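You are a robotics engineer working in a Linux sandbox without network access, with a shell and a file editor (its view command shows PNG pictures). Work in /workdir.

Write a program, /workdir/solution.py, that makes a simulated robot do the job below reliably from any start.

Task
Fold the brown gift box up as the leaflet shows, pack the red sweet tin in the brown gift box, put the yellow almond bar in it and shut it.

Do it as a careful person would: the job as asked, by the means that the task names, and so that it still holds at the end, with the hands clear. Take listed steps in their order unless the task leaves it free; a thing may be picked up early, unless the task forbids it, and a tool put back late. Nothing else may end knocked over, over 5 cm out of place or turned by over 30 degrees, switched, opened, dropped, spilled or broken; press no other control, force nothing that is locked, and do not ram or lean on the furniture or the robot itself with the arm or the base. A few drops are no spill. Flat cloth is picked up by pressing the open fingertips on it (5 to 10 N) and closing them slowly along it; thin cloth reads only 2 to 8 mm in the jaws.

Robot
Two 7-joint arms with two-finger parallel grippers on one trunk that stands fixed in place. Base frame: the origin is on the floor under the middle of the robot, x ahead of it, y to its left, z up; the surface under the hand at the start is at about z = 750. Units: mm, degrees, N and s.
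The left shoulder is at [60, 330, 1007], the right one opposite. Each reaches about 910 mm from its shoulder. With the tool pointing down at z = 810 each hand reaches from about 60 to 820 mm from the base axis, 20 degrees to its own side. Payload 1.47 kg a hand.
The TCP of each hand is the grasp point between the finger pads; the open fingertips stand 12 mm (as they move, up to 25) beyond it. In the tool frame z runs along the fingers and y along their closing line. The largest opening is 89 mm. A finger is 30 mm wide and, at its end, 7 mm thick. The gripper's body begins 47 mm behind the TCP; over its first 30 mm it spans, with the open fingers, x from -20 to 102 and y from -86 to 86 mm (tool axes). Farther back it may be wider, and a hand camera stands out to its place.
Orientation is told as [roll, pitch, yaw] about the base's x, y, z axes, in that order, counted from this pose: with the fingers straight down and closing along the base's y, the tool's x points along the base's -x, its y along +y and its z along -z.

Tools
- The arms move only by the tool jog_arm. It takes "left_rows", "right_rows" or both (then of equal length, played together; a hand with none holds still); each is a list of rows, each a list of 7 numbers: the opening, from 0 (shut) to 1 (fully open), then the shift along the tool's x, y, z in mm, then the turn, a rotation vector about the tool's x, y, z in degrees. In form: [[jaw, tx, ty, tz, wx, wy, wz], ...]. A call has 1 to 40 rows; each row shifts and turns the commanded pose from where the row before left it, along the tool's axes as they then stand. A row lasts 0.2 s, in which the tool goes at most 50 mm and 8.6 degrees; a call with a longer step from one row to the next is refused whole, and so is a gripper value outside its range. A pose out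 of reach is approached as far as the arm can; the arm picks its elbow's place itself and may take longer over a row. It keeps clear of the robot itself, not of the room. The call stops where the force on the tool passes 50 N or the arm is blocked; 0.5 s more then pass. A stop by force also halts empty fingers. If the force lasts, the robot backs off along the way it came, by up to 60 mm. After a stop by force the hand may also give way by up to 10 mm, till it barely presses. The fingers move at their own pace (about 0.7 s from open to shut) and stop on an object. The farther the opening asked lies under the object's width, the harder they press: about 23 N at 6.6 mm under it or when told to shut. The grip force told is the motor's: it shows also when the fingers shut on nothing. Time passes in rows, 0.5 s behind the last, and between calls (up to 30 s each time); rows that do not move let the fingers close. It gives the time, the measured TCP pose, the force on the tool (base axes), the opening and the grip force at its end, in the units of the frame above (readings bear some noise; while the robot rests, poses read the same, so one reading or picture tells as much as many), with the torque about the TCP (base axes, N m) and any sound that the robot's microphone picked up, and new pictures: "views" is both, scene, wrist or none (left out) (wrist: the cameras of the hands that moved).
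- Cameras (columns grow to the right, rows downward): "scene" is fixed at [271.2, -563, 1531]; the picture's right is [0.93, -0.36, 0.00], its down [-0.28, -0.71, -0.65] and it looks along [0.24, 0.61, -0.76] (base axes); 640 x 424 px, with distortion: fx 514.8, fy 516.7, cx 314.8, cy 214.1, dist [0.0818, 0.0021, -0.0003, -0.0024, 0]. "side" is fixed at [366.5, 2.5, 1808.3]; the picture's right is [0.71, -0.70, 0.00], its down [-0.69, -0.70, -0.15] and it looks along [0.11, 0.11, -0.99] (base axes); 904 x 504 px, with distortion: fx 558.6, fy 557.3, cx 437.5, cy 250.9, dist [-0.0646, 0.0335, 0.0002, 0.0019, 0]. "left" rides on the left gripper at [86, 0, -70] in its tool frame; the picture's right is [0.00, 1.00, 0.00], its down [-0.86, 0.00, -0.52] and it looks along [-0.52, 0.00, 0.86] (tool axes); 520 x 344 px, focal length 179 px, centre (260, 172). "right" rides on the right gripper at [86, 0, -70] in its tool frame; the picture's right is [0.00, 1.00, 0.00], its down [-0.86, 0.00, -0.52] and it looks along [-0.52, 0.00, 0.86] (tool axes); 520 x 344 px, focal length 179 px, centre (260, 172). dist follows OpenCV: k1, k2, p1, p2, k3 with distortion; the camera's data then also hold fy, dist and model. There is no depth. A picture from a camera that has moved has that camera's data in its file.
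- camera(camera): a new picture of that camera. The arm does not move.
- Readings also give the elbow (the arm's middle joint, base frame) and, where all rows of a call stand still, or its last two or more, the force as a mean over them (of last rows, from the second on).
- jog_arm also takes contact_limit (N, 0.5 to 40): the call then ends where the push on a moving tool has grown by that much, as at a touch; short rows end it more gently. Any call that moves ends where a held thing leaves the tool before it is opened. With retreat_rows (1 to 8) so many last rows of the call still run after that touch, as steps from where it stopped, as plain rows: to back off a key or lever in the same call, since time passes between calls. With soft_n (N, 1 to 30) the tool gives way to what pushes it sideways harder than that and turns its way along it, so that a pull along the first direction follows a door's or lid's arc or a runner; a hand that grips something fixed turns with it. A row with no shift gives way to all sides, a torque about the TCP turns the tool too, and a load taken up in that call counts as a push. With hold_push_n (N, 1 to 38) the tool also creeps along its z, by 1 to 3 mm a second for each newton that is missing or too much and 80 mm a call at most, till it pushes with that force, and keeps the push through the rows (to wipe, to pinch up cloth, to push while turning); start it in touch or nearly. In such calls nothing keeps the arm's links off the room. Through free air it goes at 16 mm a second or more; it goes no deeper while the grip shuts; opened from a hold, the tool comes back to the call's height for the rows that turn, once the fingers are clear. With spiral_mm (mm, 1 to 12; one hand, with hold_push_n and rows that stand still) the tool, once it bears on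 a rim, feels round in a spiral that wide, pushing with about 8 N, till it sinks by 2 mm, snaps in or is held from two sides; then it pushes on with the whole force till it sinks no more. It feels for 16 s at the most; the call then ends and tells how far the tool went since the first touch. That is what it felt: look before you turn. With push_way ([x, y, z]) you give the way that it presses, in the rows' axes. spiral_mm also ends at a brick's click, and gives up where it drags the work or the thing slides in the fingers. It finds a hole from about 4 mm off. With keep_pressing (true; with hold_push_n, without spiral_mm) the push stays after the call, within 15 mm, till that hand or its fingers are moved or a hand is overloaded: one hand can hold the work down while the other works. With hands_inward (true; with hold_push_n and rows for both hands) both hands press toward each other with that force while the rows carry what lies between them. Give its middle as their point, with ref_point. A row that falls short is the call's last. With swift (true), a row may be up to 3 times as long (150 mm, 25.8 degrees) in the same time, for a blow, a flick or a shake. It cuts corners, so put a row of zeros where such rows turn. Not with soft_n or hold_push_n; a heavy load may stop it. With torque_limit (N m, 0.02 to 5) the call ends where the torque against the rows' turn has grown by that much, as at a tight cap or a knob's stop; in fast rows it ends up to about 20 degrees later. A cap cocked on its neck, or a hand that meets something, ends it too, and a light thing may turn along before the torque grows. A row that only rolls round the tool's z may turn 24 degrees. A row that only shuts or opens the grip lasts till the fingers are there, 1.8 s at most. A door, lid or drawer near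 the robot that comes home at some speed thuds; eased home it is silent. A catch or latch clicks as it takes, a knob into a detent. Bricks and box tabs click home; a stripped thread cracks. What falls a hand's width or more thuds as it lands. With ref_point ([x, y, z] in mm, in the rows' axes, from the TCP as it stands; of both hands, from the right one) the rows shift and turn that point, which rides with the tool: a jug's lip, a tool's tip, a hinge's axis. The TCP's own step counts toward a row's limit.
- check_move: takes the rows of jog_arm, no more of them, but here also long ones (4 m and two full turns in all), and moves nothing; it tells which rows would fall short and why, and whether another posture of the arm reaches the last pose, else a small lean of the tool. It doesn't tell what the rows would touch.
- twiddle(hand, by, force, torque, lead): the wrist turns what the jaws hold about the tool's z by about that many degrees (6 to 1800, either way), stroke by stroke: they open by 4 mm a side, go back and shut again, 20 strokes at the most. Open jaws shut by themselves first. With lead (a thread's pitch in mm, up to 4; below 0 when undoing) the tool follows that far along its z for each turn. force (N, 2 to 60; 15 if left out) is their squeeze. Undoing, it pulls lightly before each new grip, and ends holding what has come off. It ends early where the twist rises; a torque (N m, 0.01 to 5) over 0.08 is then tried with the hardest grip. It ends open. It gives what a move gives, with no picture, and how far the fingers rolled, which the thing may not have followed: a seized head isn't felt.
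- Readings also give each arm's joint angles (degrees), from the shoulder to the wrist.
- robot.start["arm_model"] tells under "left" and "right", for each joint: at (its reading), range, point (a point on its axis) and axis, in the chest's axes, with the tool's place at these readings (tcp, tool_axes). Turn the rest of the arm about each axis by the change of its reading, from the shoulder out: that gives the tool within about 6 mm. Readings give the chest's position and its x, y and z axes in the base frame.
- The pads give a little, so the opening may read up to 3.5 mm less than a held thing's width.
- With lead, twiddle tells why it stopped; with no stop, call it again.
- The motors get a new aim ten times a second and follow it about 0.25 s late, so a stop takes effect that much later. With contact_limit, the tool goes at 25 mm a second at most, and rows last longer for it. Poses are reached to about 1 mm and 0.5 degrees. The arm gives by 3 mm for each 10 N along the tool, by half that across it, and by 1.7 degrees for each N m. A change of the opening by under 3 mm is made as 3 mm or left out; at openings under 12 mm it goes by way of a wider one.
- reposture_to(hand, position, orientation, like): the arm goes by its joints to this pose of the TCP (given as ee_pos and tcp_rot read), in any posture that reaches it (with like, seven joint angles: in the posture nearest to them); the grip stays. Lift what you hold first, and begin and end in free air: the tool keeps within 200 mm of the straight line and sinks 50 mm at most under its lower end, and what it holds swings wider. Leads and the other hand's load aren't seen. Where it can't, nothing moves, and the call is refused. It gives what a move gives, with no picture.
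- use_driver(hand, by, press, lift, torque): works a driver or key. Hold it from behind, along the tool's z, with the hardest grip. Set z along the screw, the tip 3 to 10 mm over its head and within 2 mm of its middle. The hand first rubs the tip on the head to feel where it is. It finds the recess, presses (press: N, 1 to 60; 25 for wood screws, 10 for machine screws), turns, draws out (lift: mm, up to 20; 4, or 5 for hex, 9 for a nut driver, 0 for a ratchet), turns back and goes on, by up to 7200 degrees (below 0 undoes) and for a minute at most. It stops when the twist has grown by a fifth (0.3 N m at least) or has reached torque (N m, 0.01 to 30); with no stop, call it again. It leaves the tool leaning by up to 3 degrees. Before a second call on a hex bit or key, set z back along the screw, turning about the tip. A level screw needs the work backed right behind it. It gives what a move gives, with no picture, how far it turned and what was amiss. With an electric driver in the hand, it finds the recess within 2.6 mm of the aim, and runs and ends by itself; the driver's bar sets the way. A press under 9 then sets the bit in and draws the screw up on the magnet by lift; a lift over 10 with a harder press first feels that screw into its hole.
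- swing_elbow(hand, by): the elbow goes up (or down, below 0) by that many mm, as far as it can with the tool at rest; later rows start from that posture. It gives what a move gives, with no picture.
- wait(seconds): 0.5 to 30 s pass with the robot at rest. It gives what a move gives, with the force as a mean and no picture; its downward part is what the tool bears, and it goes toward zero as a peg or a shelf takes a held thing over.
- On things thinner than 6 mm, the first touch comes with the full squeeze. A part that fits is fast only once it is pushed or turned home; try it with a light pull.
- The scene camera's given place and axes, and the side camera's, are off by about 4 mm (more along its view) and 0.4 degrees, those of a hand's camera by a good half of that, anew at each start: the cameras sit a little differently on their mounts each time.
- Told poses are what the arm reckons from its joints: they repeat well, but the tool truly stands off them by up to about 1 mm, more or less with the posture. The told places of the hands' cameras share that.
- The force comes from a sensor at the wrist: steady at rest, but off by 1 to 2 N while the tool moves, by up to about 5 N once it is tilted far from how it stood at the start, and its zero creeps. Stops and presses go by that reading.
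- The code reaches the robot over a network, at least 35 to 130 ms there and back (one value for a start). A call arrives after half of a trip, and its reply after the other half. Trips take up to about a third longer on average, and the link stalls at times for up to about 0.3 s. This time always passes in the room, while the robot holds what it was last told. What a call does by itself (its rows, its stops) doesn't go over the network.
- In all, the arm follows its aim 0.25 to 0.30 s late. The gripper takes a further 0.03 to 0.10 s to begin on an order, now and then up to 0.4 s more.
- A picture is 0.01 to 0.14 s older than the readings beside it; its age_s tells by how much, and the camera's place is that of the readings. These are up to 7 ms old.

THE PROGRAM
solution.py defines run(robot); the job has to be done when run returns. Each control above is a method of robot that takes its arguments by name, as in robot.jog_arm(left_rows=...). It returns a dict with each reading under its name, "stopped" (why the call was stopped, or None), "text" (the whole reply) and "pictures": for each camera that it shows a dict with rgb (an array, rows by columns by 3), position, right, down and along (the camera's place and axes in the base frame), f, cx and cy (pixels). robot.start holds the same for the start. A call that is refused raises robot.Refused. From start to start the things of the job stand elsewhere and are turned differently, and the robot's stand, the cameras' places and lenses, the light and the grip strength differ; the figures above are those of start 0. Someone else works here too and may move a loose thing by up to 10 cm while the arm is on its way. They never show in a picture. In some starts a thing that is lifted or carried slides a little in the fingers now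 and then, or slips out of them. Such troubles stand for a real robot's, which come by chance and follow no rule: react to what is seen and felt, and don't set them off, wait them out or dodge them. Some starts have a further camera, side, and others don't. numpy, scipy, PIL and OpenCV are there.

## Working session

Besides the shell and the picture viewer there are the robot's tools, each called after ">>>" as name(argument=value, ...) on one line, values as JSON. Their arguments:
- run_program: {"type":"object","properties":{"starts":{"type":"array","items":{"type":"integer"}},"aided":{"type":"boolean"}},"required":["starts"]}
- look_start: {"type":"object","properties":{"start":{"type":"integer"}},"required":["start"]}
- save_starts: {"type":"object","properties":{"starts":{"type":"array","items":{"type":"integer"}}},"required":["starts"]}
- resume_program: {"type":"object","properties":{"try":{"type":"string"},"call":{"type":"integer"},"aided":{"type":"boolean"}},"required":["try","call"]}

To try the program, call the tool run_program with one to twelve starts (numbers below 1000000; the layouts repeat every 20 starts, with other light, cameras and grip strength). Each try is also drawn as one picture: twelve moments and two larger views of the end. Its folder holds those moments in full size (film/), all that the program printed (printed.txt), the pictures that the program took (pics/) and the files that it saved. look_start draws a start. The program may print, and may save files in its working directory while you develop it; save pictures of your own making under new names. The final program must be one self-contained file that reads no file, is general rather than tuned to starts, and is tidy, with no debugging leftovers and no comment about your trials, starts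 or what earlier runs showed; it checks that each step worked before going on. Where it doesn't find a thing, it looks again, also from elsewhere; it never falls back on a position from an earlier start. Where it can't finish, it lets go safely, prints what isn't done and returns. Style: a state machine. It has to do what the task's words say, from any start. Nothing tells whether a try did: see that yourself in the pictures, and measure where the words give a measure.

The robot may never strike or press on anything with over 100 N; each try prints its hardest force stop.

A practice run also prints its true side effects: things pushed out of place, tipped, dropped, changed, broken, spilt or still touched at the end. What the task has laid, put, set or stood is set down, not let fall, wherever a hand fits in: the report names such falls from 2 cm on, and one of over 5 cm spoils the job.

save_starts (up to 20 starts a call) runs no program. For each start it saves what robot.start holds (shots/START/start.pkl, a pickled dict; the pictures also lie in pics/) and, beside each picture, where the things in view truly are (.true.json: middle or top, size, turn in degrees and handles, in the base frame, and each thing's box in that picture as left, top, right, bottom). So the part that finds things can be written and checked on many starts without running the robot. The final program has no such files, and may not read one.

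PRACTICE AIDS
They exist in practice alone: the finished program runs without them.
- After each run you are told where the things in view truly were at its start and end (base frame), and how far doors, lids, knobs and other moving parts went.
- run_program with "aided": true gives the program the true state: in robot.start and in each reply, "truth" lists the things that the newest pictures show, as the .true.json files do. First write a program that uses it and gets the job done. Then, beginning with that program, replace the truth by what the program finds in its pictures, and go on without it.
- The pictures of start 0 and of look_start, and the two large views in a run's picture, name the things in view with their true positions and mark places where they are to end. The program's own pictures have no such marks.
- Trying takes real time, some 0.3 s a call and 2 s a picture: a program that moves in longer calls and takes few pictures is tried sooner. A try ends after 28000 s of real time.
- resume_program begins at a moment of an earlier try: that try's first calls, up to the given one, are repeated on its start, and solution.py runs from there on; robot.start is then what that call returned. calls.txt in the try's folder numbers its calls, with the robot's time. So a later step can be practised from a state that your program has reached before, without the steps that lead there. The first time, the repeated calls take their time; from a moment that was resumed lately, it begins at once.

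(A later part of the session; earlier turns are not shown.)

```bash
cd /workdir; ls runs | tail -30; wc -l src/*.py
```

```text
040_start106
040_start107
040_start109
040_start110
040_start112
040_start116
040_start117
040_start118
041_start120
041_start121
041_start122
041_start128
041_start129
041_start131
041_start133
041_start134
041_start135
041_start137
041_start138
041_start139
042_start122
042_start139
042_start142
042_start143
042_start144
042_start145
042_start146
042_start147
042_start150
042_start159
  151 src/a_geo.py
  140 src/b_arms.py
   61 src/c_eyes.py
  235 src/c_vis.py
  654 src/d_job.py
   19 src/itest.py
   11 src/m_fold.py
  116 src/mock.py
   19 src/stest.py
   44 src/vtest.py
   85 src/x_debug.py
   45 src/z_run.py
 1580 total
```

```bash
cd /workdir; for s in 143 144 146 150; do echo "=== $s"; ls runs/042_start$s; awk '/-- check_packed/{f=1} f' runs/042_start$s/log.txt | cut -c1-220 | head -90; done
```

```text
=== 143
calls.txt
film
film.png
item196.pkl
item199.pkl
item201.pkl
item213.pkl
item216.pkl
item218.pkl
item227.pkl
item239.pkl
item242.pkl
item244.pkl
item253.pkl
item263.pkl
joints.txt
log.txt
look005.pkl
look010.pkl
look019.pkl
look026.pkl
look038.pkl
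look057.pkl
look072.pkl
look077.pkl
look083.pkl
look093.pkl
look100.pkl
look106.pkl
look116.pkl
look125.pkl
look131.pkl
look147.pkl
look157.pkl
look163.pkl
look178.pkl
look196.pkl
look213.pkl
look226.pkl
look239.pkl
look252.pkl
look263.pkl
look272.pkl
look281.pkl
pics
printed.txt
solution.py
state000.pkl
state005.pkl
state015.pkl
state019.pkl
state034.pkl
state038.pkl
state068.pkl
state072.pkl
state089.pkl
state093.pkl
state112.pkl
state116.pkl
state132.pkl
state138.pkl
state165.pkl
state172.pkl
state178.pkl
state192.pkl
state196.pkl
state204.pkl
state205.pkl
state213.pkl
state221.pkl
state235.pkl
state239.pkl
state247.pkl
state259.pkl
state263.pkl
state277.pkl
-- check_packed -1
   BOX [ 508.2 -100.4   -1.7] err [ 1.2 -0.4  0.3] 1391/1637 
   ITEM the tin [595.3 206.1 750.  -87.6] err [ 0.3 -1.9  0.4]
-- pick_up 1
  [197] t=303.7 pick_up:1118 l:F[0 0 0]w81.9   
  [198] t=305.1 pick_up:1120 l:F[0 0 0]w81.9   
   ITEM the tin [596.8 208.1 750.   92.3] err [1.8 0.1 0.3]
  [200] t=306.5 pick_up:1120 l:F[0 0 0]w81.9   
   ITEM the tin [596.5 208.1 750.   91.8] err [ 1.5  0.1 -0.2]
  [202] t=307.4 pick_up:1126 l:F[0 0 0]w81.9   
  [203] t=309.1 pick_up:1127 l:F[0 0 0]w81.9   
  [204] t=310.8 pick_up:1129 l:F[0 0 0]w56.1   
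-- put_in 1
  [205] t=313.3 put_in:1144 l:F[0 0 0]w0.0 tin[505 183 760 -98  0] STOP stopped in row 9 (left hand): the held thing left the tool; the commanded pose is now the  
TROUBLE a thing slipped out of the fingers
-- recover 1
  [206] t=314.7 put_back:1193 l:F[0 0 0]w81.6   
  [207] t=316.8 clear_hands:761 l:F[0 0 0]w81.6   
  [208] t=318.7 clear_hands:763 l:F[0 0 0]w0.0   
  [209] t=319.7 clear_hands:763 r:F[0 0 0]w0.0   
   BOX [ 507.9 -100.3   -1.7] err [ 0.9 -0.3  0.3] 1331/1631 
-- check_packed 1
   BOX [ 507.9 -100.3   -1.7] err [ 0.9 -0.3  0.3] 1341/1635 
   ITEM the tin [505.4 182.5 750.   81.5] err [ 0.4 -0.5 -0.5]
-- pick_up 1
  [214] t=327.3 pick_up:1118 l:F[0 0 0]w81.6   
  [215] t=328.6 pick_up:1120 l:F[0 0 0]w81.6   
   ITEM the tin [507.1 183.6 750.   81.8] err [ 2.1  0.6 -0.2]
  [217] t=329.8 pick_up:1120 l:F[0 0 0]w81.6   
   ITEM the tin [507.2 183.8 750.   81.3] err [ 2.2  0.8 -0.7]
  [219] t=330.9 pick_up:1126 l:F[0 0 0]w81.6   
  [220] t=332.6 pick_up:1127 l:F[0 0 0]w81.6   
  [221] t=334.3 pick_up:1129 l:F[0 0 0]w56.1   
-- put_in 1
  [222] t=340.1 put_in:1144 l:F[ 0 0 -1]w56.1 tin[505 -83 834 179  0]  
   BOX [ 508.7 -100.4   -1.7] err [ 1.7 -0.4  0.3] 1051/1452 
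   ITEM the tin [504.6 -83.8 824.   -1.9] err [-0.4  0.2 -0.9]
  [228] t=342.2 put_in:1154 l:F[ 0 0 -1]w56.1 tin[512 -84 825 179  0]  
  [229] t=345.8 put_in:1155 l:F[0 0 0]w56.1 tin[518 -85 763 179  0] STOP stopped in row 3 (left hand): the force on the tool changed by as much as was asked; the c 
  [230] t=346.8 put_in:1159 l:F[0 0 0]w63.2   
  [231] t=349.0 push_aside:1175 l:F[0 0 0]w0.0   
  [232] t=351.2 push_aside:1176 l:F[0 0 0]w0.0 tin[519 -55 763 177  0]  
  [233] t=353.0 push_aside:1177 l:F[0 0 0]w0.0   
  [234] t=355.2 put_in:1164 l:F[ 0 0 -1]w0.0   
  [235] t=357.0 put_in:1165 l:F[0 0 0]w0.0   
-- check_packed 1
   BOX [508.2 -96.2  -1.9] err [ 0.2 -0.2  0.1] 1356/1645 
   ITEM the tin [521.6 -48.4 750.   -3.5] err [ 2.6  6.6 -0.5]
   ITEM the bar [ 599.3 -408.7  750.   -90. ] err [-0.7  1.3 -0. ]
-- pick_up -1
  [240] t=364.2 pick_up:1118 r:F[0 1 0]w70.0   
  [241] t=365.7 pick_up:1120 r:F[0 1 0]w70.0   
   ITEM the bar [ 601.4 -410.1  750.   -89.9] err [ 1.4 -0.1  0.1]
  [243] t=367.6 pick_up:1120 r:F[0 1 0]w70.0   
   ITEM the bar [ 601.2 -410.1  750.   -90. ] err [ 1.2 -0.1 -0. ]
  [245] t=368.6 pick_up:1126 r:F[0 1 0]w70.0   
  [246] t=370.2 pick_up:1127 r:F[0 1 0]w70.0   
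  [247] t=372.0 pick_up:1129 r:F[0 1 0]w43.9   
-- put_in -1
  [248] t=378.2 put_in:1144 r:F[ 0 0 -1]w43.9 bar[ 499 -120 835  -2  0]  
   BOX [508.4 -96.2  -1.5] err [ 0.4 -0.2  0.5] 1223/1479 
   ITEM the bar [ 499.  -118.9  825.9   -1.6] err [0.  1.1 0.4]
  [254] t=380.4 put_in:1154 r:F[ 0 1 -1]w43.9 bar[ 504 -120 826  -1  0]  
  [255] t=384.0 put_in:1155 r:F[-1 0 2]w43.9 bar[ 510 -121 762  -1  0] STOP stopped in row 3 (right hand): the force on the tool changed by as much as was asked; the  
  [256] t=385.0 put_in:1159 r:F[0 1 0]w51.3   
  [257] t=386.4 put_in:1163 r:F[0 1 0]w51.3   
  [258] t=387.9 put_in:1164 r:F[0 0 0]w0.0   
  [259] t=389.7 put_in:1165 r:F[0 0 0]w0.0   
-- check_packed -1
   BOX [508.2 -95.8  -1.9] err [0.2 0.2 0.1] 1347/1643 
   ITEM the bar [ 514.  -125.3  750.    -1.7] err [ 4.  -4.3 -0.7]
-- check_shut -1
-- shut -1
  [264] t=397.8 shut:1223 l:F[0 0 0]w0.0 r:F[0 0 0]w56.1   
  [265] t=398.7 shut:1226 l:F[0 0 0]w0.0   
  [266] t=399.9 shut:1227 l:F[-5 4 20]w0.0   
  [267] t=404.7 shut:1229 r:F[ 1 -1 2]w40.1 back=91 Ltop=94 lid=70 tuck=103  
  [268] t=406.1 shut:1231 l:F[0 0 0]w0.0 Linner=86  
   BOX [509.5 -94.8  -1.6] err [1.5 1.2 0.4] 1173/1450 tuck=100
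  [273] t=409.0 shut:1235 r:F[0 0 2]w39.4 lid=88 tuck=91  
  [274] t=410.7 shut:1236 r:F[2 0 7]w40.5   
  [275] t=411.7 shut:1238 r:F[0 0 0]w39.4   
  [276] t=414.1 shut:1239 l:F[0 0 0]w0.0 r:F[0 0 0]w39.4   
  [277] t=417.7 shut:1240    
-- check_shut -1
   BOX [508.6 -95.   -1.9] err [0.6 1.  0.1] 1568/1913 lid=84 tuck=91
END 417.7 back=91 front=89 Lbear=90 Lfear=90 Linner=86 Lwing=102 Louter=90 Ltop=94 lid=91 Rbear=90 Rfear=90 Rinner=88 Rwing=101 Router=90 Rtop=91 tuck=89
=== 144
calls.txt
film
film.png
item192.pkl
item195.pkl
item197.pkl
item206.pkl
item218.pkl
item221.pkl
item223.pkl
item235.pkl
item238.pkl
item240.pkl
item249.pkl
item259.pkl
joints.txt
log.txt
look000.pkl
look005.pkl
look014.pkl
look021.pkl
look033.pkl
look052.pkl
look067.pkl
look072.pkl
look079.pkl
look089.pkl
look096.pkl
look102.pkl
look112.pkl
look121.pkl
look127.pkl
look145.pkl
look155.pkl
look161.pkl
look174.pkl
look192.pkl
look205.pkl
look218.pkl
look235.pkl
look248.pkl
look259.pkl
look268.pkl
look277.pkl
pics
printed.txt
solution.py
state000.pkl
state010.pkl
state014.pkl
state029.pkl
state033.pkl
state063.pkl
state067.pkl
state085.pkl
state089.pkl
state108.pkl
state112.pkl
state129.pkl
state136.pkl
state162.pkl
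state168.pkl
state174.pkl
state188.pkl
state192.pkl
state200.pkl
state214.pkl
state218.pkl
state226.pkl
state227.pkl
state235.pkl
state243.pkl
state255.pkl
state259.pkl
state273.pkl
-- check_packed -1
   BOX [ 470.9 -106.2   -0.9] err [-1.1 -0.2  0.1] 1398/1550 
   ITEM the tin [533.6 203.2 750.  -76.4] err [-1.4 -0.8  0.6]
-- pick_up 1
  [193] t=284.4 pick_up:1118 l:F[1 0 0]w81.9   
  [194] t=285.6 pick_up:1120 l:F[1 0 0]w81.9   
   ITEM the tin [534.4 202.7 750.  103.3] err [-0.6 -1.3  0.3]
  [196] t=286.7 pick_up:1120 l:F[0 0 0]w81.9   
   ITEM the tin [534.4 201.5 750.  103.2] err [-0.6 -2.5  0.2]
  [198] t=287.6 pick_up:1126 l:F[0 0 0]w81.9   
  [199] t=289.2 pick_up:1127 l:F[0 0 0]w81.9   
  [200] t=290.9 pick_up:1129 l:F[0 0 0]w55.9   
-- put_in 1
  [201] t=297.4 put_in:1144 l:F[0 0 0]w55.9 tin[472 -90 835 179  0]  
   BOX [ 471.  -106.2   -0.9] err [-1.  -0.2  0.1] 1072/1401 
   ITEM the tin [469.  -91.6 824.5  -1.1] err [-2.  -1.6 -0.1]
  [207] t=299.4 put_in:1154 l:F[ 0 0 -1]w55.9 tin[475 -90 826 179  0]  
  [208] t=302.9 put_in:1155 l:F[0 0 0]w55.9 tin[481 -90 763 179  0] STOP stopped in row 3 (left hand): the force on the tool changed by as much as was asked; the c 
  [209] t=304.0 put_in:1159 l:F[0 0 0]w63.2   
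  [210] t=305.4 push_aside:1175 l:F[0 0 1]w0.0   
  [211] t=306.8 push_aside:1176 l:F[0 0 0]w0.0 tin[483 -60 763 177  0]  
  [212] t=308.6 push_aside:1177 l:F[1 0 0]w0.0   
  [213] t=310.0 put_in:1164 l:F[0 0 1]w0.0   
  [214] t=311.0 put_in:1165 l:F[0 0 0]w0.0   
-- check_packed 1
   BOX [ 471.2 -102.3   -1. ] err [-0.8 -0.3  0. ] 1389/1548 
   ITEM the tin [485.1 -53.6 750.   -2.1] err [2.1 6.4 0.9]
   ITEM the bar [ 540.7 -405.2  750.    92.1] err [-1.3 -0.2  1.1]
-- pick_up -1
  [219] t=318.3 pick_up:1118 r:F[-1 0 0]w70.0   
  [220] t=319.5 pick_up:1120 r:F[0 0 1]w70.0   
   ITEM the bar [ 542.  -404.5  750.   -88.6] err [-0.   0.5  0.4]
  [222] t=321.4 pick_up:1120 r:F[-1 0 1]w70.0   
   ITEM the bar [ 542.4 -404.7  750.   -88.6] err [0.4 0.3 0.4]
  [224] t=322.4 pick_up:1126 r:F[0 0 1]w70.0   
  [225] t=324.0 pick_up:1127 r:F[-1 0 1]w70.0   
  [226] t=325.7 pick_up:1129 r:F[-1 0 1]w44.0   
-- put_in -1
  [227] t=328.1 put_in:1144 r:F[-1 0 1]w0.0 bar[ 454 -386 759 -73  0] STOP stopped in row 10 (right hand): the held thing left the tool; the commanded pose is now th 
TROUBLE a thing slipped out of the fingers
-- recover -1
  [228] t=329.5 put_back:1193 r:F[-1 0 1]w69.5   
  [229] t=332.3 clear_hands:761 r:F[-1 0 1]w69.5   
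  [230] t=333.9 clear_hands:763 r:F[-1 -1 0]w0.0   
  [231] t=335.0 clear_hands:763 l:F[0 0 0]w0.0   
   BOX [ 471.1 -102.3   -1. ] err [-0.9 -0.3  0. ] 1404/1549 
-- check_packed -1
   BOX [ 471.  -102.3   -1. ] err [-1.  -0.3  0. ] 1406/1549 
   ITEM the bar [ 453.4 -385.5  750.   -73. ] err [-0.6  0.5  0. ]
-- pick_up -1
  [236] t=343.1 pick_up:1118 r:F[-1 -1 1]w70.0   
  [237] t=344.3 pick_up:1120 r:F[-1 -1 1]w70.0   
   ITEM the bar [ 454.4 -384.6  750.   -73.5] err [ 0.4  1.4 -0.5]
  [239] t=345.6 pick_up:1120 r:F[0 0 1]w70.0   
   ITEM the bar [ 454.6 -385.2  750.   -73.5] err [ 0.6  0.8 -0.5]
  [241] t=346.5 pick_up:1126 r:F[-1 0 1]w70.0   
  [242] t=348.1 pick_up:1127 r:F[-1 0 0]w70.0   
  [243] t=349.9 pick_up:1129 r:F[-1 0 1]w44.0   
-- put_in -1
  [244] t=355.3 put_in:1144 r:F[ 0 -1 0]w44.0 bar[ 463 -125 834  -1  0]  
   BOX [ 471.4 -102.4   -0.9] err [-0.6 -0.4  0.1] 1015/1418 
   ITEM the bar [ 462.  -125.5  825.1   -1.1] err [-1.   0.5 -0.1]
  [250] t=357.3 put_in:1154 r:F[-1 0 0]w44.0 bar[ 468 -126 826  -1  0]  
  [251] t=360.8 put_in:1155 r:F[0 0 1]w44.0 bar[ 474 -126 762  -1  0] STOP stopped in row 3 (right hand): the force on the tool changed by as much as was asked; the  
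  [252] t=361.8 put_in:1159 r:F[0 0 1]w51.2   
  [253] t=363.5 put_in:1163 r:F[-1 0 1]w51.2   
  [254] t=364.9 put_in:1164 r:F[-1 -1 0]w0.0   
  [255] t=365.9 put_in:1165 r:F[-1 0 0]w0.0   
-- check_packed -1
   BOX [ 471.1 -102.3   -0.9] err [-0.9 -0.3  0.1] 1416/1552 
   ITEM the bar [ 478.7 -132.3  750.    -1.7] err [ 4.7 -6.3 -0.7]
-- check_shut -1
-- shut -1
  [260] t=372.2 shut:1223 l:F[ 1 -1 0]w0.0 r:F[-1 0 1]w55.6   
  [261] t=373.0 shut:1226 l:F[ 1 -1 0]w0.0   
  [262] t=374.2 shut:1227 l:F[-2 3 21]w0.0   
  [263] t=379.1 shut:1229 r:F[1 0 2]w40.0 back=91 Linner=87 Ltop=92 lid=70 tuck=103  
  [264] t=380.4 shut:1231 l:F[ 0 -1 0]w0.0   
   BOX [ 472.2 -102.5   -0.9] err [ 0.2 -0.5  0.1] 1045/1532 tuck=100
  [269] t=383.2 shut:1235 r:F[-1 0 3]w39.6 lid=88 tuck=92  
  [270] t=384.8 shut:1236 r:F[ 1 -1 7]w40.0 lid=91 tuck=89  
  [271] t=385.8 shut:1238 r:F[-1 0 1]w39.6   
  [272] t=388.2 shut:1239 l:F[0 0 0]w0.0 r:F[0 0 1]w39.6   
  [273] t=391.7 shut:1240    
-- check_shut -1
   BOX [ 471.5 -102.2   -0.9] err [-0.5 -0.2  0.1] 1734/1856 tuck=91 lid=85
END 391.7 back=91 front=89 Lbear=90 Lfear=90 Linner=87 Lwing=103 Louter=90 Ltop=92 lid=91 Rbear=90 Rfear=90 Rinner=88 Rwing=100 Router=90 Rtop=91 tuck=89
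=== 146
calls.txt
film
film.png
item189.pkl
item192.pkl
item194.pkl
item206.pkl
item209.pkl
item211.pkl
item220.pkl
item232.pkl
item235.pkl
item237.pkl
item246.pkl
item256.pkl
joints.txt
log.txt
look000.pkl
look005.pkl
look014.pkl
look021.pkl
look032.pkl
look051.pkl
look066.pkl
look071.pkl
look078.pkl
look088.pkl
look095.pkl
look101.pkl
look111.pkl
look120.pkl
look126.pkl
look140.pkl
look150.pkl
look156.pkl
look171.pkl
look189.pkl
look206.pkl
look219.pkl
look232.pkl
look245.pkl
look256.pkl
look265.pkl
look274.pkl
pics
printed.txt
solution.py
state000.pkl
state010.pkl
state014.pkl
state028.pkl
state032.pkl
state062.pkl
state066.pkl
state084.pkl
state088.pkl
state107.pkl
state111.pkl
state127.pkl
state133.pkl
state158.pkl
state165.pkl
state171.pkl
state185.pkl
state189.pkl
state197.pkl
state198.pkl
state206.pkl
state214.pkl
state228.pkl
state232.pkl
state240.pkl
state252.pkl
state256.pkl
state270.pkl
-- check_packed 1
   BOX [444.6   7.6  -0.7] err [-0.4 -1.4  0.3] 1128/1658 
   ITEM the tin [499.6 300.8 750.   93.8] err [-1.4 -1.2  0.8]
-- pick_up 1
  [190] t=277.2 pick_up:1118 l:F[ 0 0 -1]w82.4   
  [191] t=278.7 pick_up:1120 l:F[0 0 0]w82.4   
   ITEM the tin [501.2 302.2 750.   93.3] err [0.2 0.2 0.3]
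  [193] t=279.9 pick_up:1120 l:F[0 0 0]w82.4   
   ITEM the tin [501.3 302.4 750.   93.4] err [0.3 0.4 0.4]
  [195] t=280.7 pick_up:1126 l:F[0 0 0]w82.4   
  [196] t=282.3 pick_up:1127 l:F[0 0 0]w82.4   
  [197] t=284.1 pick_up:1129 l:F[0 0 0]w56.0   
-- put_in 1
  [198] t=285.9 put_in:1144 l:F[ 0 0 -1]w0.0 tin[439 298 760 -76  0] STOP stopped in row 7 (left hand): the held thing left the tool; the commanded pose is now the  
TROUBLE a thing slipped out of the fingers
-- recover 1
  [199] t=287.3 put_back:1193 l:F[0 0 0]w82.4   
  [200] t=289.3 clear_hands:761 l:F[0 0 0]w82.4   
  [201] t=291.2 clear_hands:763 l:F[ 0 0 -1]w0.0   
  [202] t=292.2 clear_hands:763 r:F[0 0 0]w0.0   
   BOX [444.4   7.6  -0.7] err [-0.6 -1.4  0.3] 1111/1645 
-- check_packed 1
   BOX [444.3   7.6  -0.7] err [-0.7 -1.4  0.3] 1114/1645 
   ITEM the tin [437.2 296.8 750.  -75.9] err [-1.8 -1.2  0.1]
-- pick_up 1
  [207] t=299.9 pick_up:1118 l:F[0 0 0]w82.4   
  [208] t=301.1 pick_up:1120 l:F[0 0 0]w82.4   
   ITEM the tin [439.2 298.8 750.  103.9] err [ 0.2  0.8 -0.1]
  [210] t=302.2 pick_up:1120 l:F[0 0 0]w82.4   
   ITEM the tin [439.1 298.5 750.  103.7] err [ 0.1  0.5 -0.3]
  [212] t=303.1 pick_up:1126 l:F[0 1 0]w82.4   
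  [213] t=304.7 pick_up:1127 l:F[0 0 0]w82.4   
  [214] t=306.4 pick_up:1129 l:F[0 0 0]w56.0   
-- put_in 1
  [215] t=312.8 put_in:1144 l:F[ 0 1 -1]w56.0 tin[444 23 834 180  0]  
   BOX [444.6   7.9  -0.7] err [-0.4 -1.1  0.3] 848/1496 
   ITEM the tin [442.8  22.7 823.6  -0.8] err [-1.2 -0.3 -0.8]
  [221] t=314.6 put_in:1154 l:F[ 0 0 -1]w56.0 tin[449 24 824 180  0]  
  [222] t=318.1 put_in:1155 l:F[-1 0 0]w56.0 tin[456 24 763 180  0] STOP stopped in row 3 (left hand): the force on the tool changed by as much as was asked; the c 
  [223] t=319.1 put_in:1159 l:F[0 0 0]w63.2   
  [224] t=320.5 push_aside:1175 l:F[0 0 0]w0.0   
  [225] t=321.9 push_aside:1176 l:F[0 0 0]w0.0 box[445 14 751 -91  0] tin[458 52 763 178  0]  
  [226] t=323.4 push_aside:1177 l:F[ 0 0 -1]w0.0   
  [227] t=325.6 put_in:1164 l:F[ 0 0 -1]w0.0   
  [228] t=327.4 put_in:1165 l:F[ 0 0 -1]w0.0   
-- check_packed 1
   BOX [444.9  12.7  -0.9] err [-0.1 -1.3  0.1] 1115/1647 
   ITEM the tin [459.   57.4 750.    0.4] err [1.  5.4 2.4]
   ITEM the bar [ 509.8 -313.4  750.    80.5] err [0.8 0.6 0.5]
-- pick_up -1
  [233] t=334.9 pick_up:1118 r:F[1 0 0]w70.1   
  [234] t=336.2 pick_up:1120 r:F[ 0 -1 0]w70.1   
   ITEM the bar [ 510.4 -314.2  750.   -99.8] err [ 1.4 -0.2  0.2]
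  [236] t=337.3 pick_up:1120 r:F[ 0 -1 0]w70.1   
   ITEM the bar [ 510.2 -313.7  750.   -99.8] err [1.2 0.3 0.2]
  [238] t=338.9 pick_up:1126 r:F[ 0 -1 0]w70.1   
  [239] t=340.5 pick_up:1127 r:F[0 0 0]w70.1   
  [240] t=342.3 pick_up:1129 r:F[ 0 -1 0]w44.0   
-- put_in -1
  [241] t=348.9 put_in:1144 r:F[ 0 0 -1]w44.0 bar[438 -9 835 -1  1]  
   BOX [445.3  13.1  -0.7] err [ 0.3 -0.9  0.3] 1119/1504 
   ITEM the bar [436.7  -9.8 826.2  -1. ] err [-1.3  0.2  0. ]
  [247] t=350.7 put_in:1154 r:F[ 0 0 -1]w44.0 bar[443 -10 825 -1  1]  
  [248] t=354.2 put_in:1155 r:F[ 0 -1 0]w44.0 bar[450 -9 765 -1  1] STOP stopped in row 3 (right hand): the force on the tool changed by as much as was asked; the  
  [249] t=355.2 put_in:1159 r:F[0 0 0]w51.2   
  [250] t=356.6 put_in:1163 r:F[0 0 0]w51.2   
  [251] t=358.0 put_in:1164 r:F[ 0 -1 0]w0.0   
  [252] t=359.0 put_in:1165 r:F[0 0 0]w0.0   
-- check_packed -1
   BOX [444.9  13.   -0.9] err [-0.1 -1.   0.1] 1118/1652 
   ITEM the bar [454.  -17.7 750.   -2.9] err [ 4.  -8.7 -1.9]
-- check_shut -1
-- shut -1
  [257] t=364.8 shut:1223 l:F[0 0 0]w56.3 r:F[0 0 0]w0.0   
  [258] t=365.6 shut:1226 r:F[0 0 0]w0.0   
  [259] t=366.8 shut:1227 r:F[-2 -2 21]w0.0   
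  [260] t=371.6 shut:1229 l:F[1 0 1]w40.0 back=91 lid=70 tuck=103  
  [261] t=372.8 shut:1231 r:F[0 0 0]w0.0   
   BOX [446.   13.5  -0.9] err [ 0.  -0.5  0.1] 996/1476 tuck=100
  [266] t=375.5 shut:1235 l:F[1 0 2]w39.7 lid=88 tuck=92  
  [267] t=377.1 shut:1236 l:F[2 1 6]w40.3 lid=91 tuck=89  
  [268] t=378.0 shut:1238 l:F[0 0 0]w39.7   
  [269] t=380.4 shut:1239 l:F[0 0 0]w39.7 r:F[ 0 -1 0]w0.0   
  [270] t=384.0 shut:1240    
-- check_shut 1
   BOX [444.9  12.8  -0.9] err [-0.1 -1.2  0.1] 1298/1865 lid=85 tuck=90
END 384.0 back=91 front=89 Lbear=90 Lfear=90 Linner=88 Lwing=100 Louter=90 Ltop=92 lid=91 Rbear=90 Rfear=90 Rinner=90 Rwing=103 Router=90 Rtop=90 tuck=89
=== 150
calls.txt
film
film.png
item194.pkl
item197.pkl
item199.pkl
item208.pkl
item220.pkl
item223.pkl
item225.pkl
item237.pkl
item240.pkl
item242.pkl
item254.pkl
item257.pkl
item259.pkl
item268.pkl
item278.pkl
joints.txt
log.txt
look005.pkl
look010.pkl
look019.pkl
look026.pkl
look037.pkl
look056.pkl
look071.pkl
look076.pkl
look083.pkl
look093.pkl
look100.pkl
look106.pkl
look116.pkl
look125.pkl
look131.pkl
look145.pkl
look155.pkl
look161.pkl
look176.pkl
look194.pkl
look207.pkl
look220.pkl
look237.pkl
look254.pkl
look267.pkl
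look278.pkl
look287.pkl
look296.pkl
pics
printed.txt
solution.py
state000.pkl
state005.pkl
state015.pkl
state019.pkl
state033.pkl
state037.pkl
state067.pkl
state071.pkl
state089.pkl
state093.pkl
state112.pkl
state116.pkl
state132.pkl
state138.pkl
state163.pkl
state170.pkl
state176.pkl
state190.pkl
state194.pkl
state202.pkl
state216.pkl
state220.pkl
state228.pkl
state229.pkl
state237.pkl
state245.pkl
state246.pkl
state254.pkl
state262.pkl
state274.pkl
state278.pkl
state292.pkl
-- check_packed 1
   BOX [472.1  49.8  -0.1] err [-0.9 -2.2 -0.1] 1408/1496 
   ITEM the tin [556.4 352.5 750.  101. ] err [-1.6 -2.5  0. ]
-- pick_up 1
  [195] t=283.0 pick_up:1118 l:F[ 0 -1 0]w82.1   
  [196] t=284.7 pick_up:1120 l:F[0 0 0]w82.1   
   ITEM the tin [559.6 353.5 750.  100.7] err [ 1.6 -1.5 -0.3]
  [198] t=285.8 pick_up:1120 l:F[0 0 0]w82.1   
   ITEM the tin [559.8 353.6 750.  100.7] err [ 1.8 -1.4 -0.3]
  [200] t=286.6 pick_up:1126 l:F[0 0 0]w82.1   
  [201] t=288.2 pick_up:1127 l:F[0 0 0]w82.1   
  [202] t=290.0 pick_up:1129 l:F[0 0 0]w55.9   
-- put_in 1
  [203] t=296.6 put_in:1144 l:F[0 0 0]w55.9 tin[ 473  66 833 -180  0]  
   BOX [472.6  49.9  -0. ] err [-0.4 -2.1 -0. ] 1082/1379 
   ITEM the tin [470.5  64.  824.1  -0.1] err [-2.5 -2.  -0.1]
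  [209] t=298.4 put_in:1154 l:F[ 0 0 -1]w55.9 tin[ 478  66 824 -180  0]  
  [210] t=301.8 put_in:1155 l:F[0 0 1]w55.9 tin[ 484  67 763 -180  0] STOP stopped in row 3 (left hand): the force on the tool changed by as much as was asked; the c 
  [211] t=302.8 put_in:1159 l:F[0 0 1]w63.2   
  [212] t=304.3 push_aside:1175 l:F[0 0 0]w0.0   
  [213] t=305.7 push_aside:1176 l:F[0 0 1]w0.0 tin[486 95 763 173  0]  
  [214] t=307.3 push_aside:1177 l:F[0 0 0]w0.0   
  [215] t=308.7 put_in:1164 l:F[0 0 0]w0.0   
  [216] t=309.7 put_in:1165 l:F[0 0 0]w0.0   
-- check_packed 1
   BOX [472.2  50.8  -0.1] err [-0.8 -2.2 -0.1] 1402/1488 
   ITEM the tin [486.6  97.9 750.   -2.9] err [0.6 2.9 4.1]
   ITEM the bar [ 542.8 -265.5  750.   -82.7] err [-0.2 -0.5  0.3]
-- pick_up -1
  [221] t=316.8 pick_up:1118 r:F[ 0 -1 0]w69.9   
  [222] t=318.1 pick_up:1120 r:F[0 0 0]w69.9   
   ITEM the bar [ 543.1 -266.7  750.   -82.9] err [ 0.1 -1.7  0.1]
  [224] t=319.2 pick_up:1120 r:F[0 0 0]w69.9   
   ITEM the bar [ 542.9 -266.2  750.   -82.8] err [-0.1 -1.2  0.2]
  [226] t=320.1 pick_up:1126 r:F[0 0 0]w69.9   
  [227] t=321.7 pick_up:1127 r:F[0 0 0]w69.9   
  [228] t=323.4 pick_up:1129 r:F[0 0 0]w44.0   
-- put_in -1
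  [229] t=324.9 put_in:1144 r:F[0 0 0]w0.0 bar[ 512 -256 759 -83  0] STOP stopped in row 5 (right hand): the held thing left the tool; the commanded pose is now the 
TROUBLE a thing slipped out of the fingers
-- recover -1
  [230] t=326.3 put_back:1193 r:F[0 0 0]w69.9   
  [231] t=328.3 clear_hands:761 r:F[0 1 0]w69.9   
  [232] t=330.4 clear_hands:763 r:F[0 0 0]w0.0   
  [233] t=331.4 clear_hands:763 l:F[0 0 0]w0.0   
   BOX [472.1  50.6  -0.1] err [-0.9 -2.4 -0.1] 1404/1473 
-- check_packed -1
   BOX [472.   50.7  -0.1] err [-1.  -2.3 -0.1] 1408/1475 
   ITEM the bar [ 511.5 -256.2  750.   -82.7] err [-0.5 -0.2  0.3]
-- pick_up -1
  [238] t=338.6 pick_up:1118 r:F[ 0 0 -1]w69.9   
  [239] t=339.9 pick_up:1120 r:F[0 0 0]w69.9   
   ITEM the bar [ 511.7 -257.6  750.   -83. ] err [-0.3 -1.6 -0. ]
  [241] t=341.0 pick_up:1120 r:F[0 0 0]w69.9   
   ITEM the bar [ 511.8 -257.2  750.   -82.9] err [-0.2 -1.2  0.1]
  [243] t=341.9 pick_up:1126 r:F[0 0 0]w69.9   
  [244] t=343.5 pick_up:1127 r:F[0 0 0]w69.9   
  [245] t=345.2 pick_up:1129 r:F[0 0 0]w44.0   
-- put_in -1
  [246] t=346.6 put_in:1144 r:F[0 0 0]w0.0  STOP stopped in row 5 (right hand): the held thing left the tool; the commanded pose is now the 
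TROUBLE a thing slipped out of the fingers
-- recover -1
  [247] t=348.0 put_back:1193 r:F[0 0 0]w69.9   
  [248] t=350.0 clear_hands:761 r:F[0 0 0]w69.9   
  [249] t=352.0 clear_hands:763 r:F[0 0 0]w0.0   
  [250] t=353.0 clear_hands:763 l:F[0 0 0]w0.0   
   BOX [471.9  50.7  -0.1] err [-1.1 -2.3 -0.1] 1399/1465 
-- check_packed -1
   BOX [471.9  50.7  -0. ] err [-1.1 -2.3 -0. ] 1401/1466 
   ITEM the bar [ 507.5 -255.2  750.   -82.2] err [-0.5 -0.2  0.8]
-- pick_up -1
  [255] t=360.2 pick_up:1118 r:F[0 0 0]w69.9   
  [256] t=361.5 pick_up:1120 r:F[0 0 0]w69.9   
   ITEM the bar [ 508.1 -256.   750.   -82.5] err [ 0.1 -1.   0.5]
  [258] t=362.5 pick_up:1120 r:F[0 0 0]w69.9   
   ITEM the bar [ 508.  -256.4  750.   -82.4] err [ 0.  -1.4  0.6]
  [260] t=363.4 pick_up:1126 r:F[0 0 0]w69.9   
  [261] t=365.0 pick_up:1127 r:F[0 0 0]w69.9   
  [262] t=366.8 pick_up:1129 r:F[0 0 0]w44.0   
-- put_in -1
  [263] t=372.6 put_in:1144 r:F[ 0 0 -2]w44.0 bar[465 27 834  0  0]  
   BOX [472.5  51.    0.1] err [-0.5 -2.   0.1] 812/1413 
   ITEM the bar [464.3  26.5 824.3  -0. ] err [ 0.3 -0.5 -0. ]
  [269] t=374.7 put_in:1154 r:F[ 0 0 -1]w44.0 bar[470 28 825  0  0]  
  [270] t=378.2 put_in:1155 r:F[-1 0 0]w44.0 bar[476 28 762  0  0] STOP stopped in row 3 (right hand): the force on the tool changed by as much as was asked; the  
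  [271] t=379.2 put_in:1159 r:F[ 0 0 -1]w51.3   
  [272] t=380.6 put_in:1163 r:F[ 0 0 -1]w51.3   
  [273] t=381.9 put_in:1164 r:F[0 0 0]w0.0   
  [274] t=382.9 put_in:1165 r:F[ 0 0 -1]w0.0   
-- check_packed -1
```

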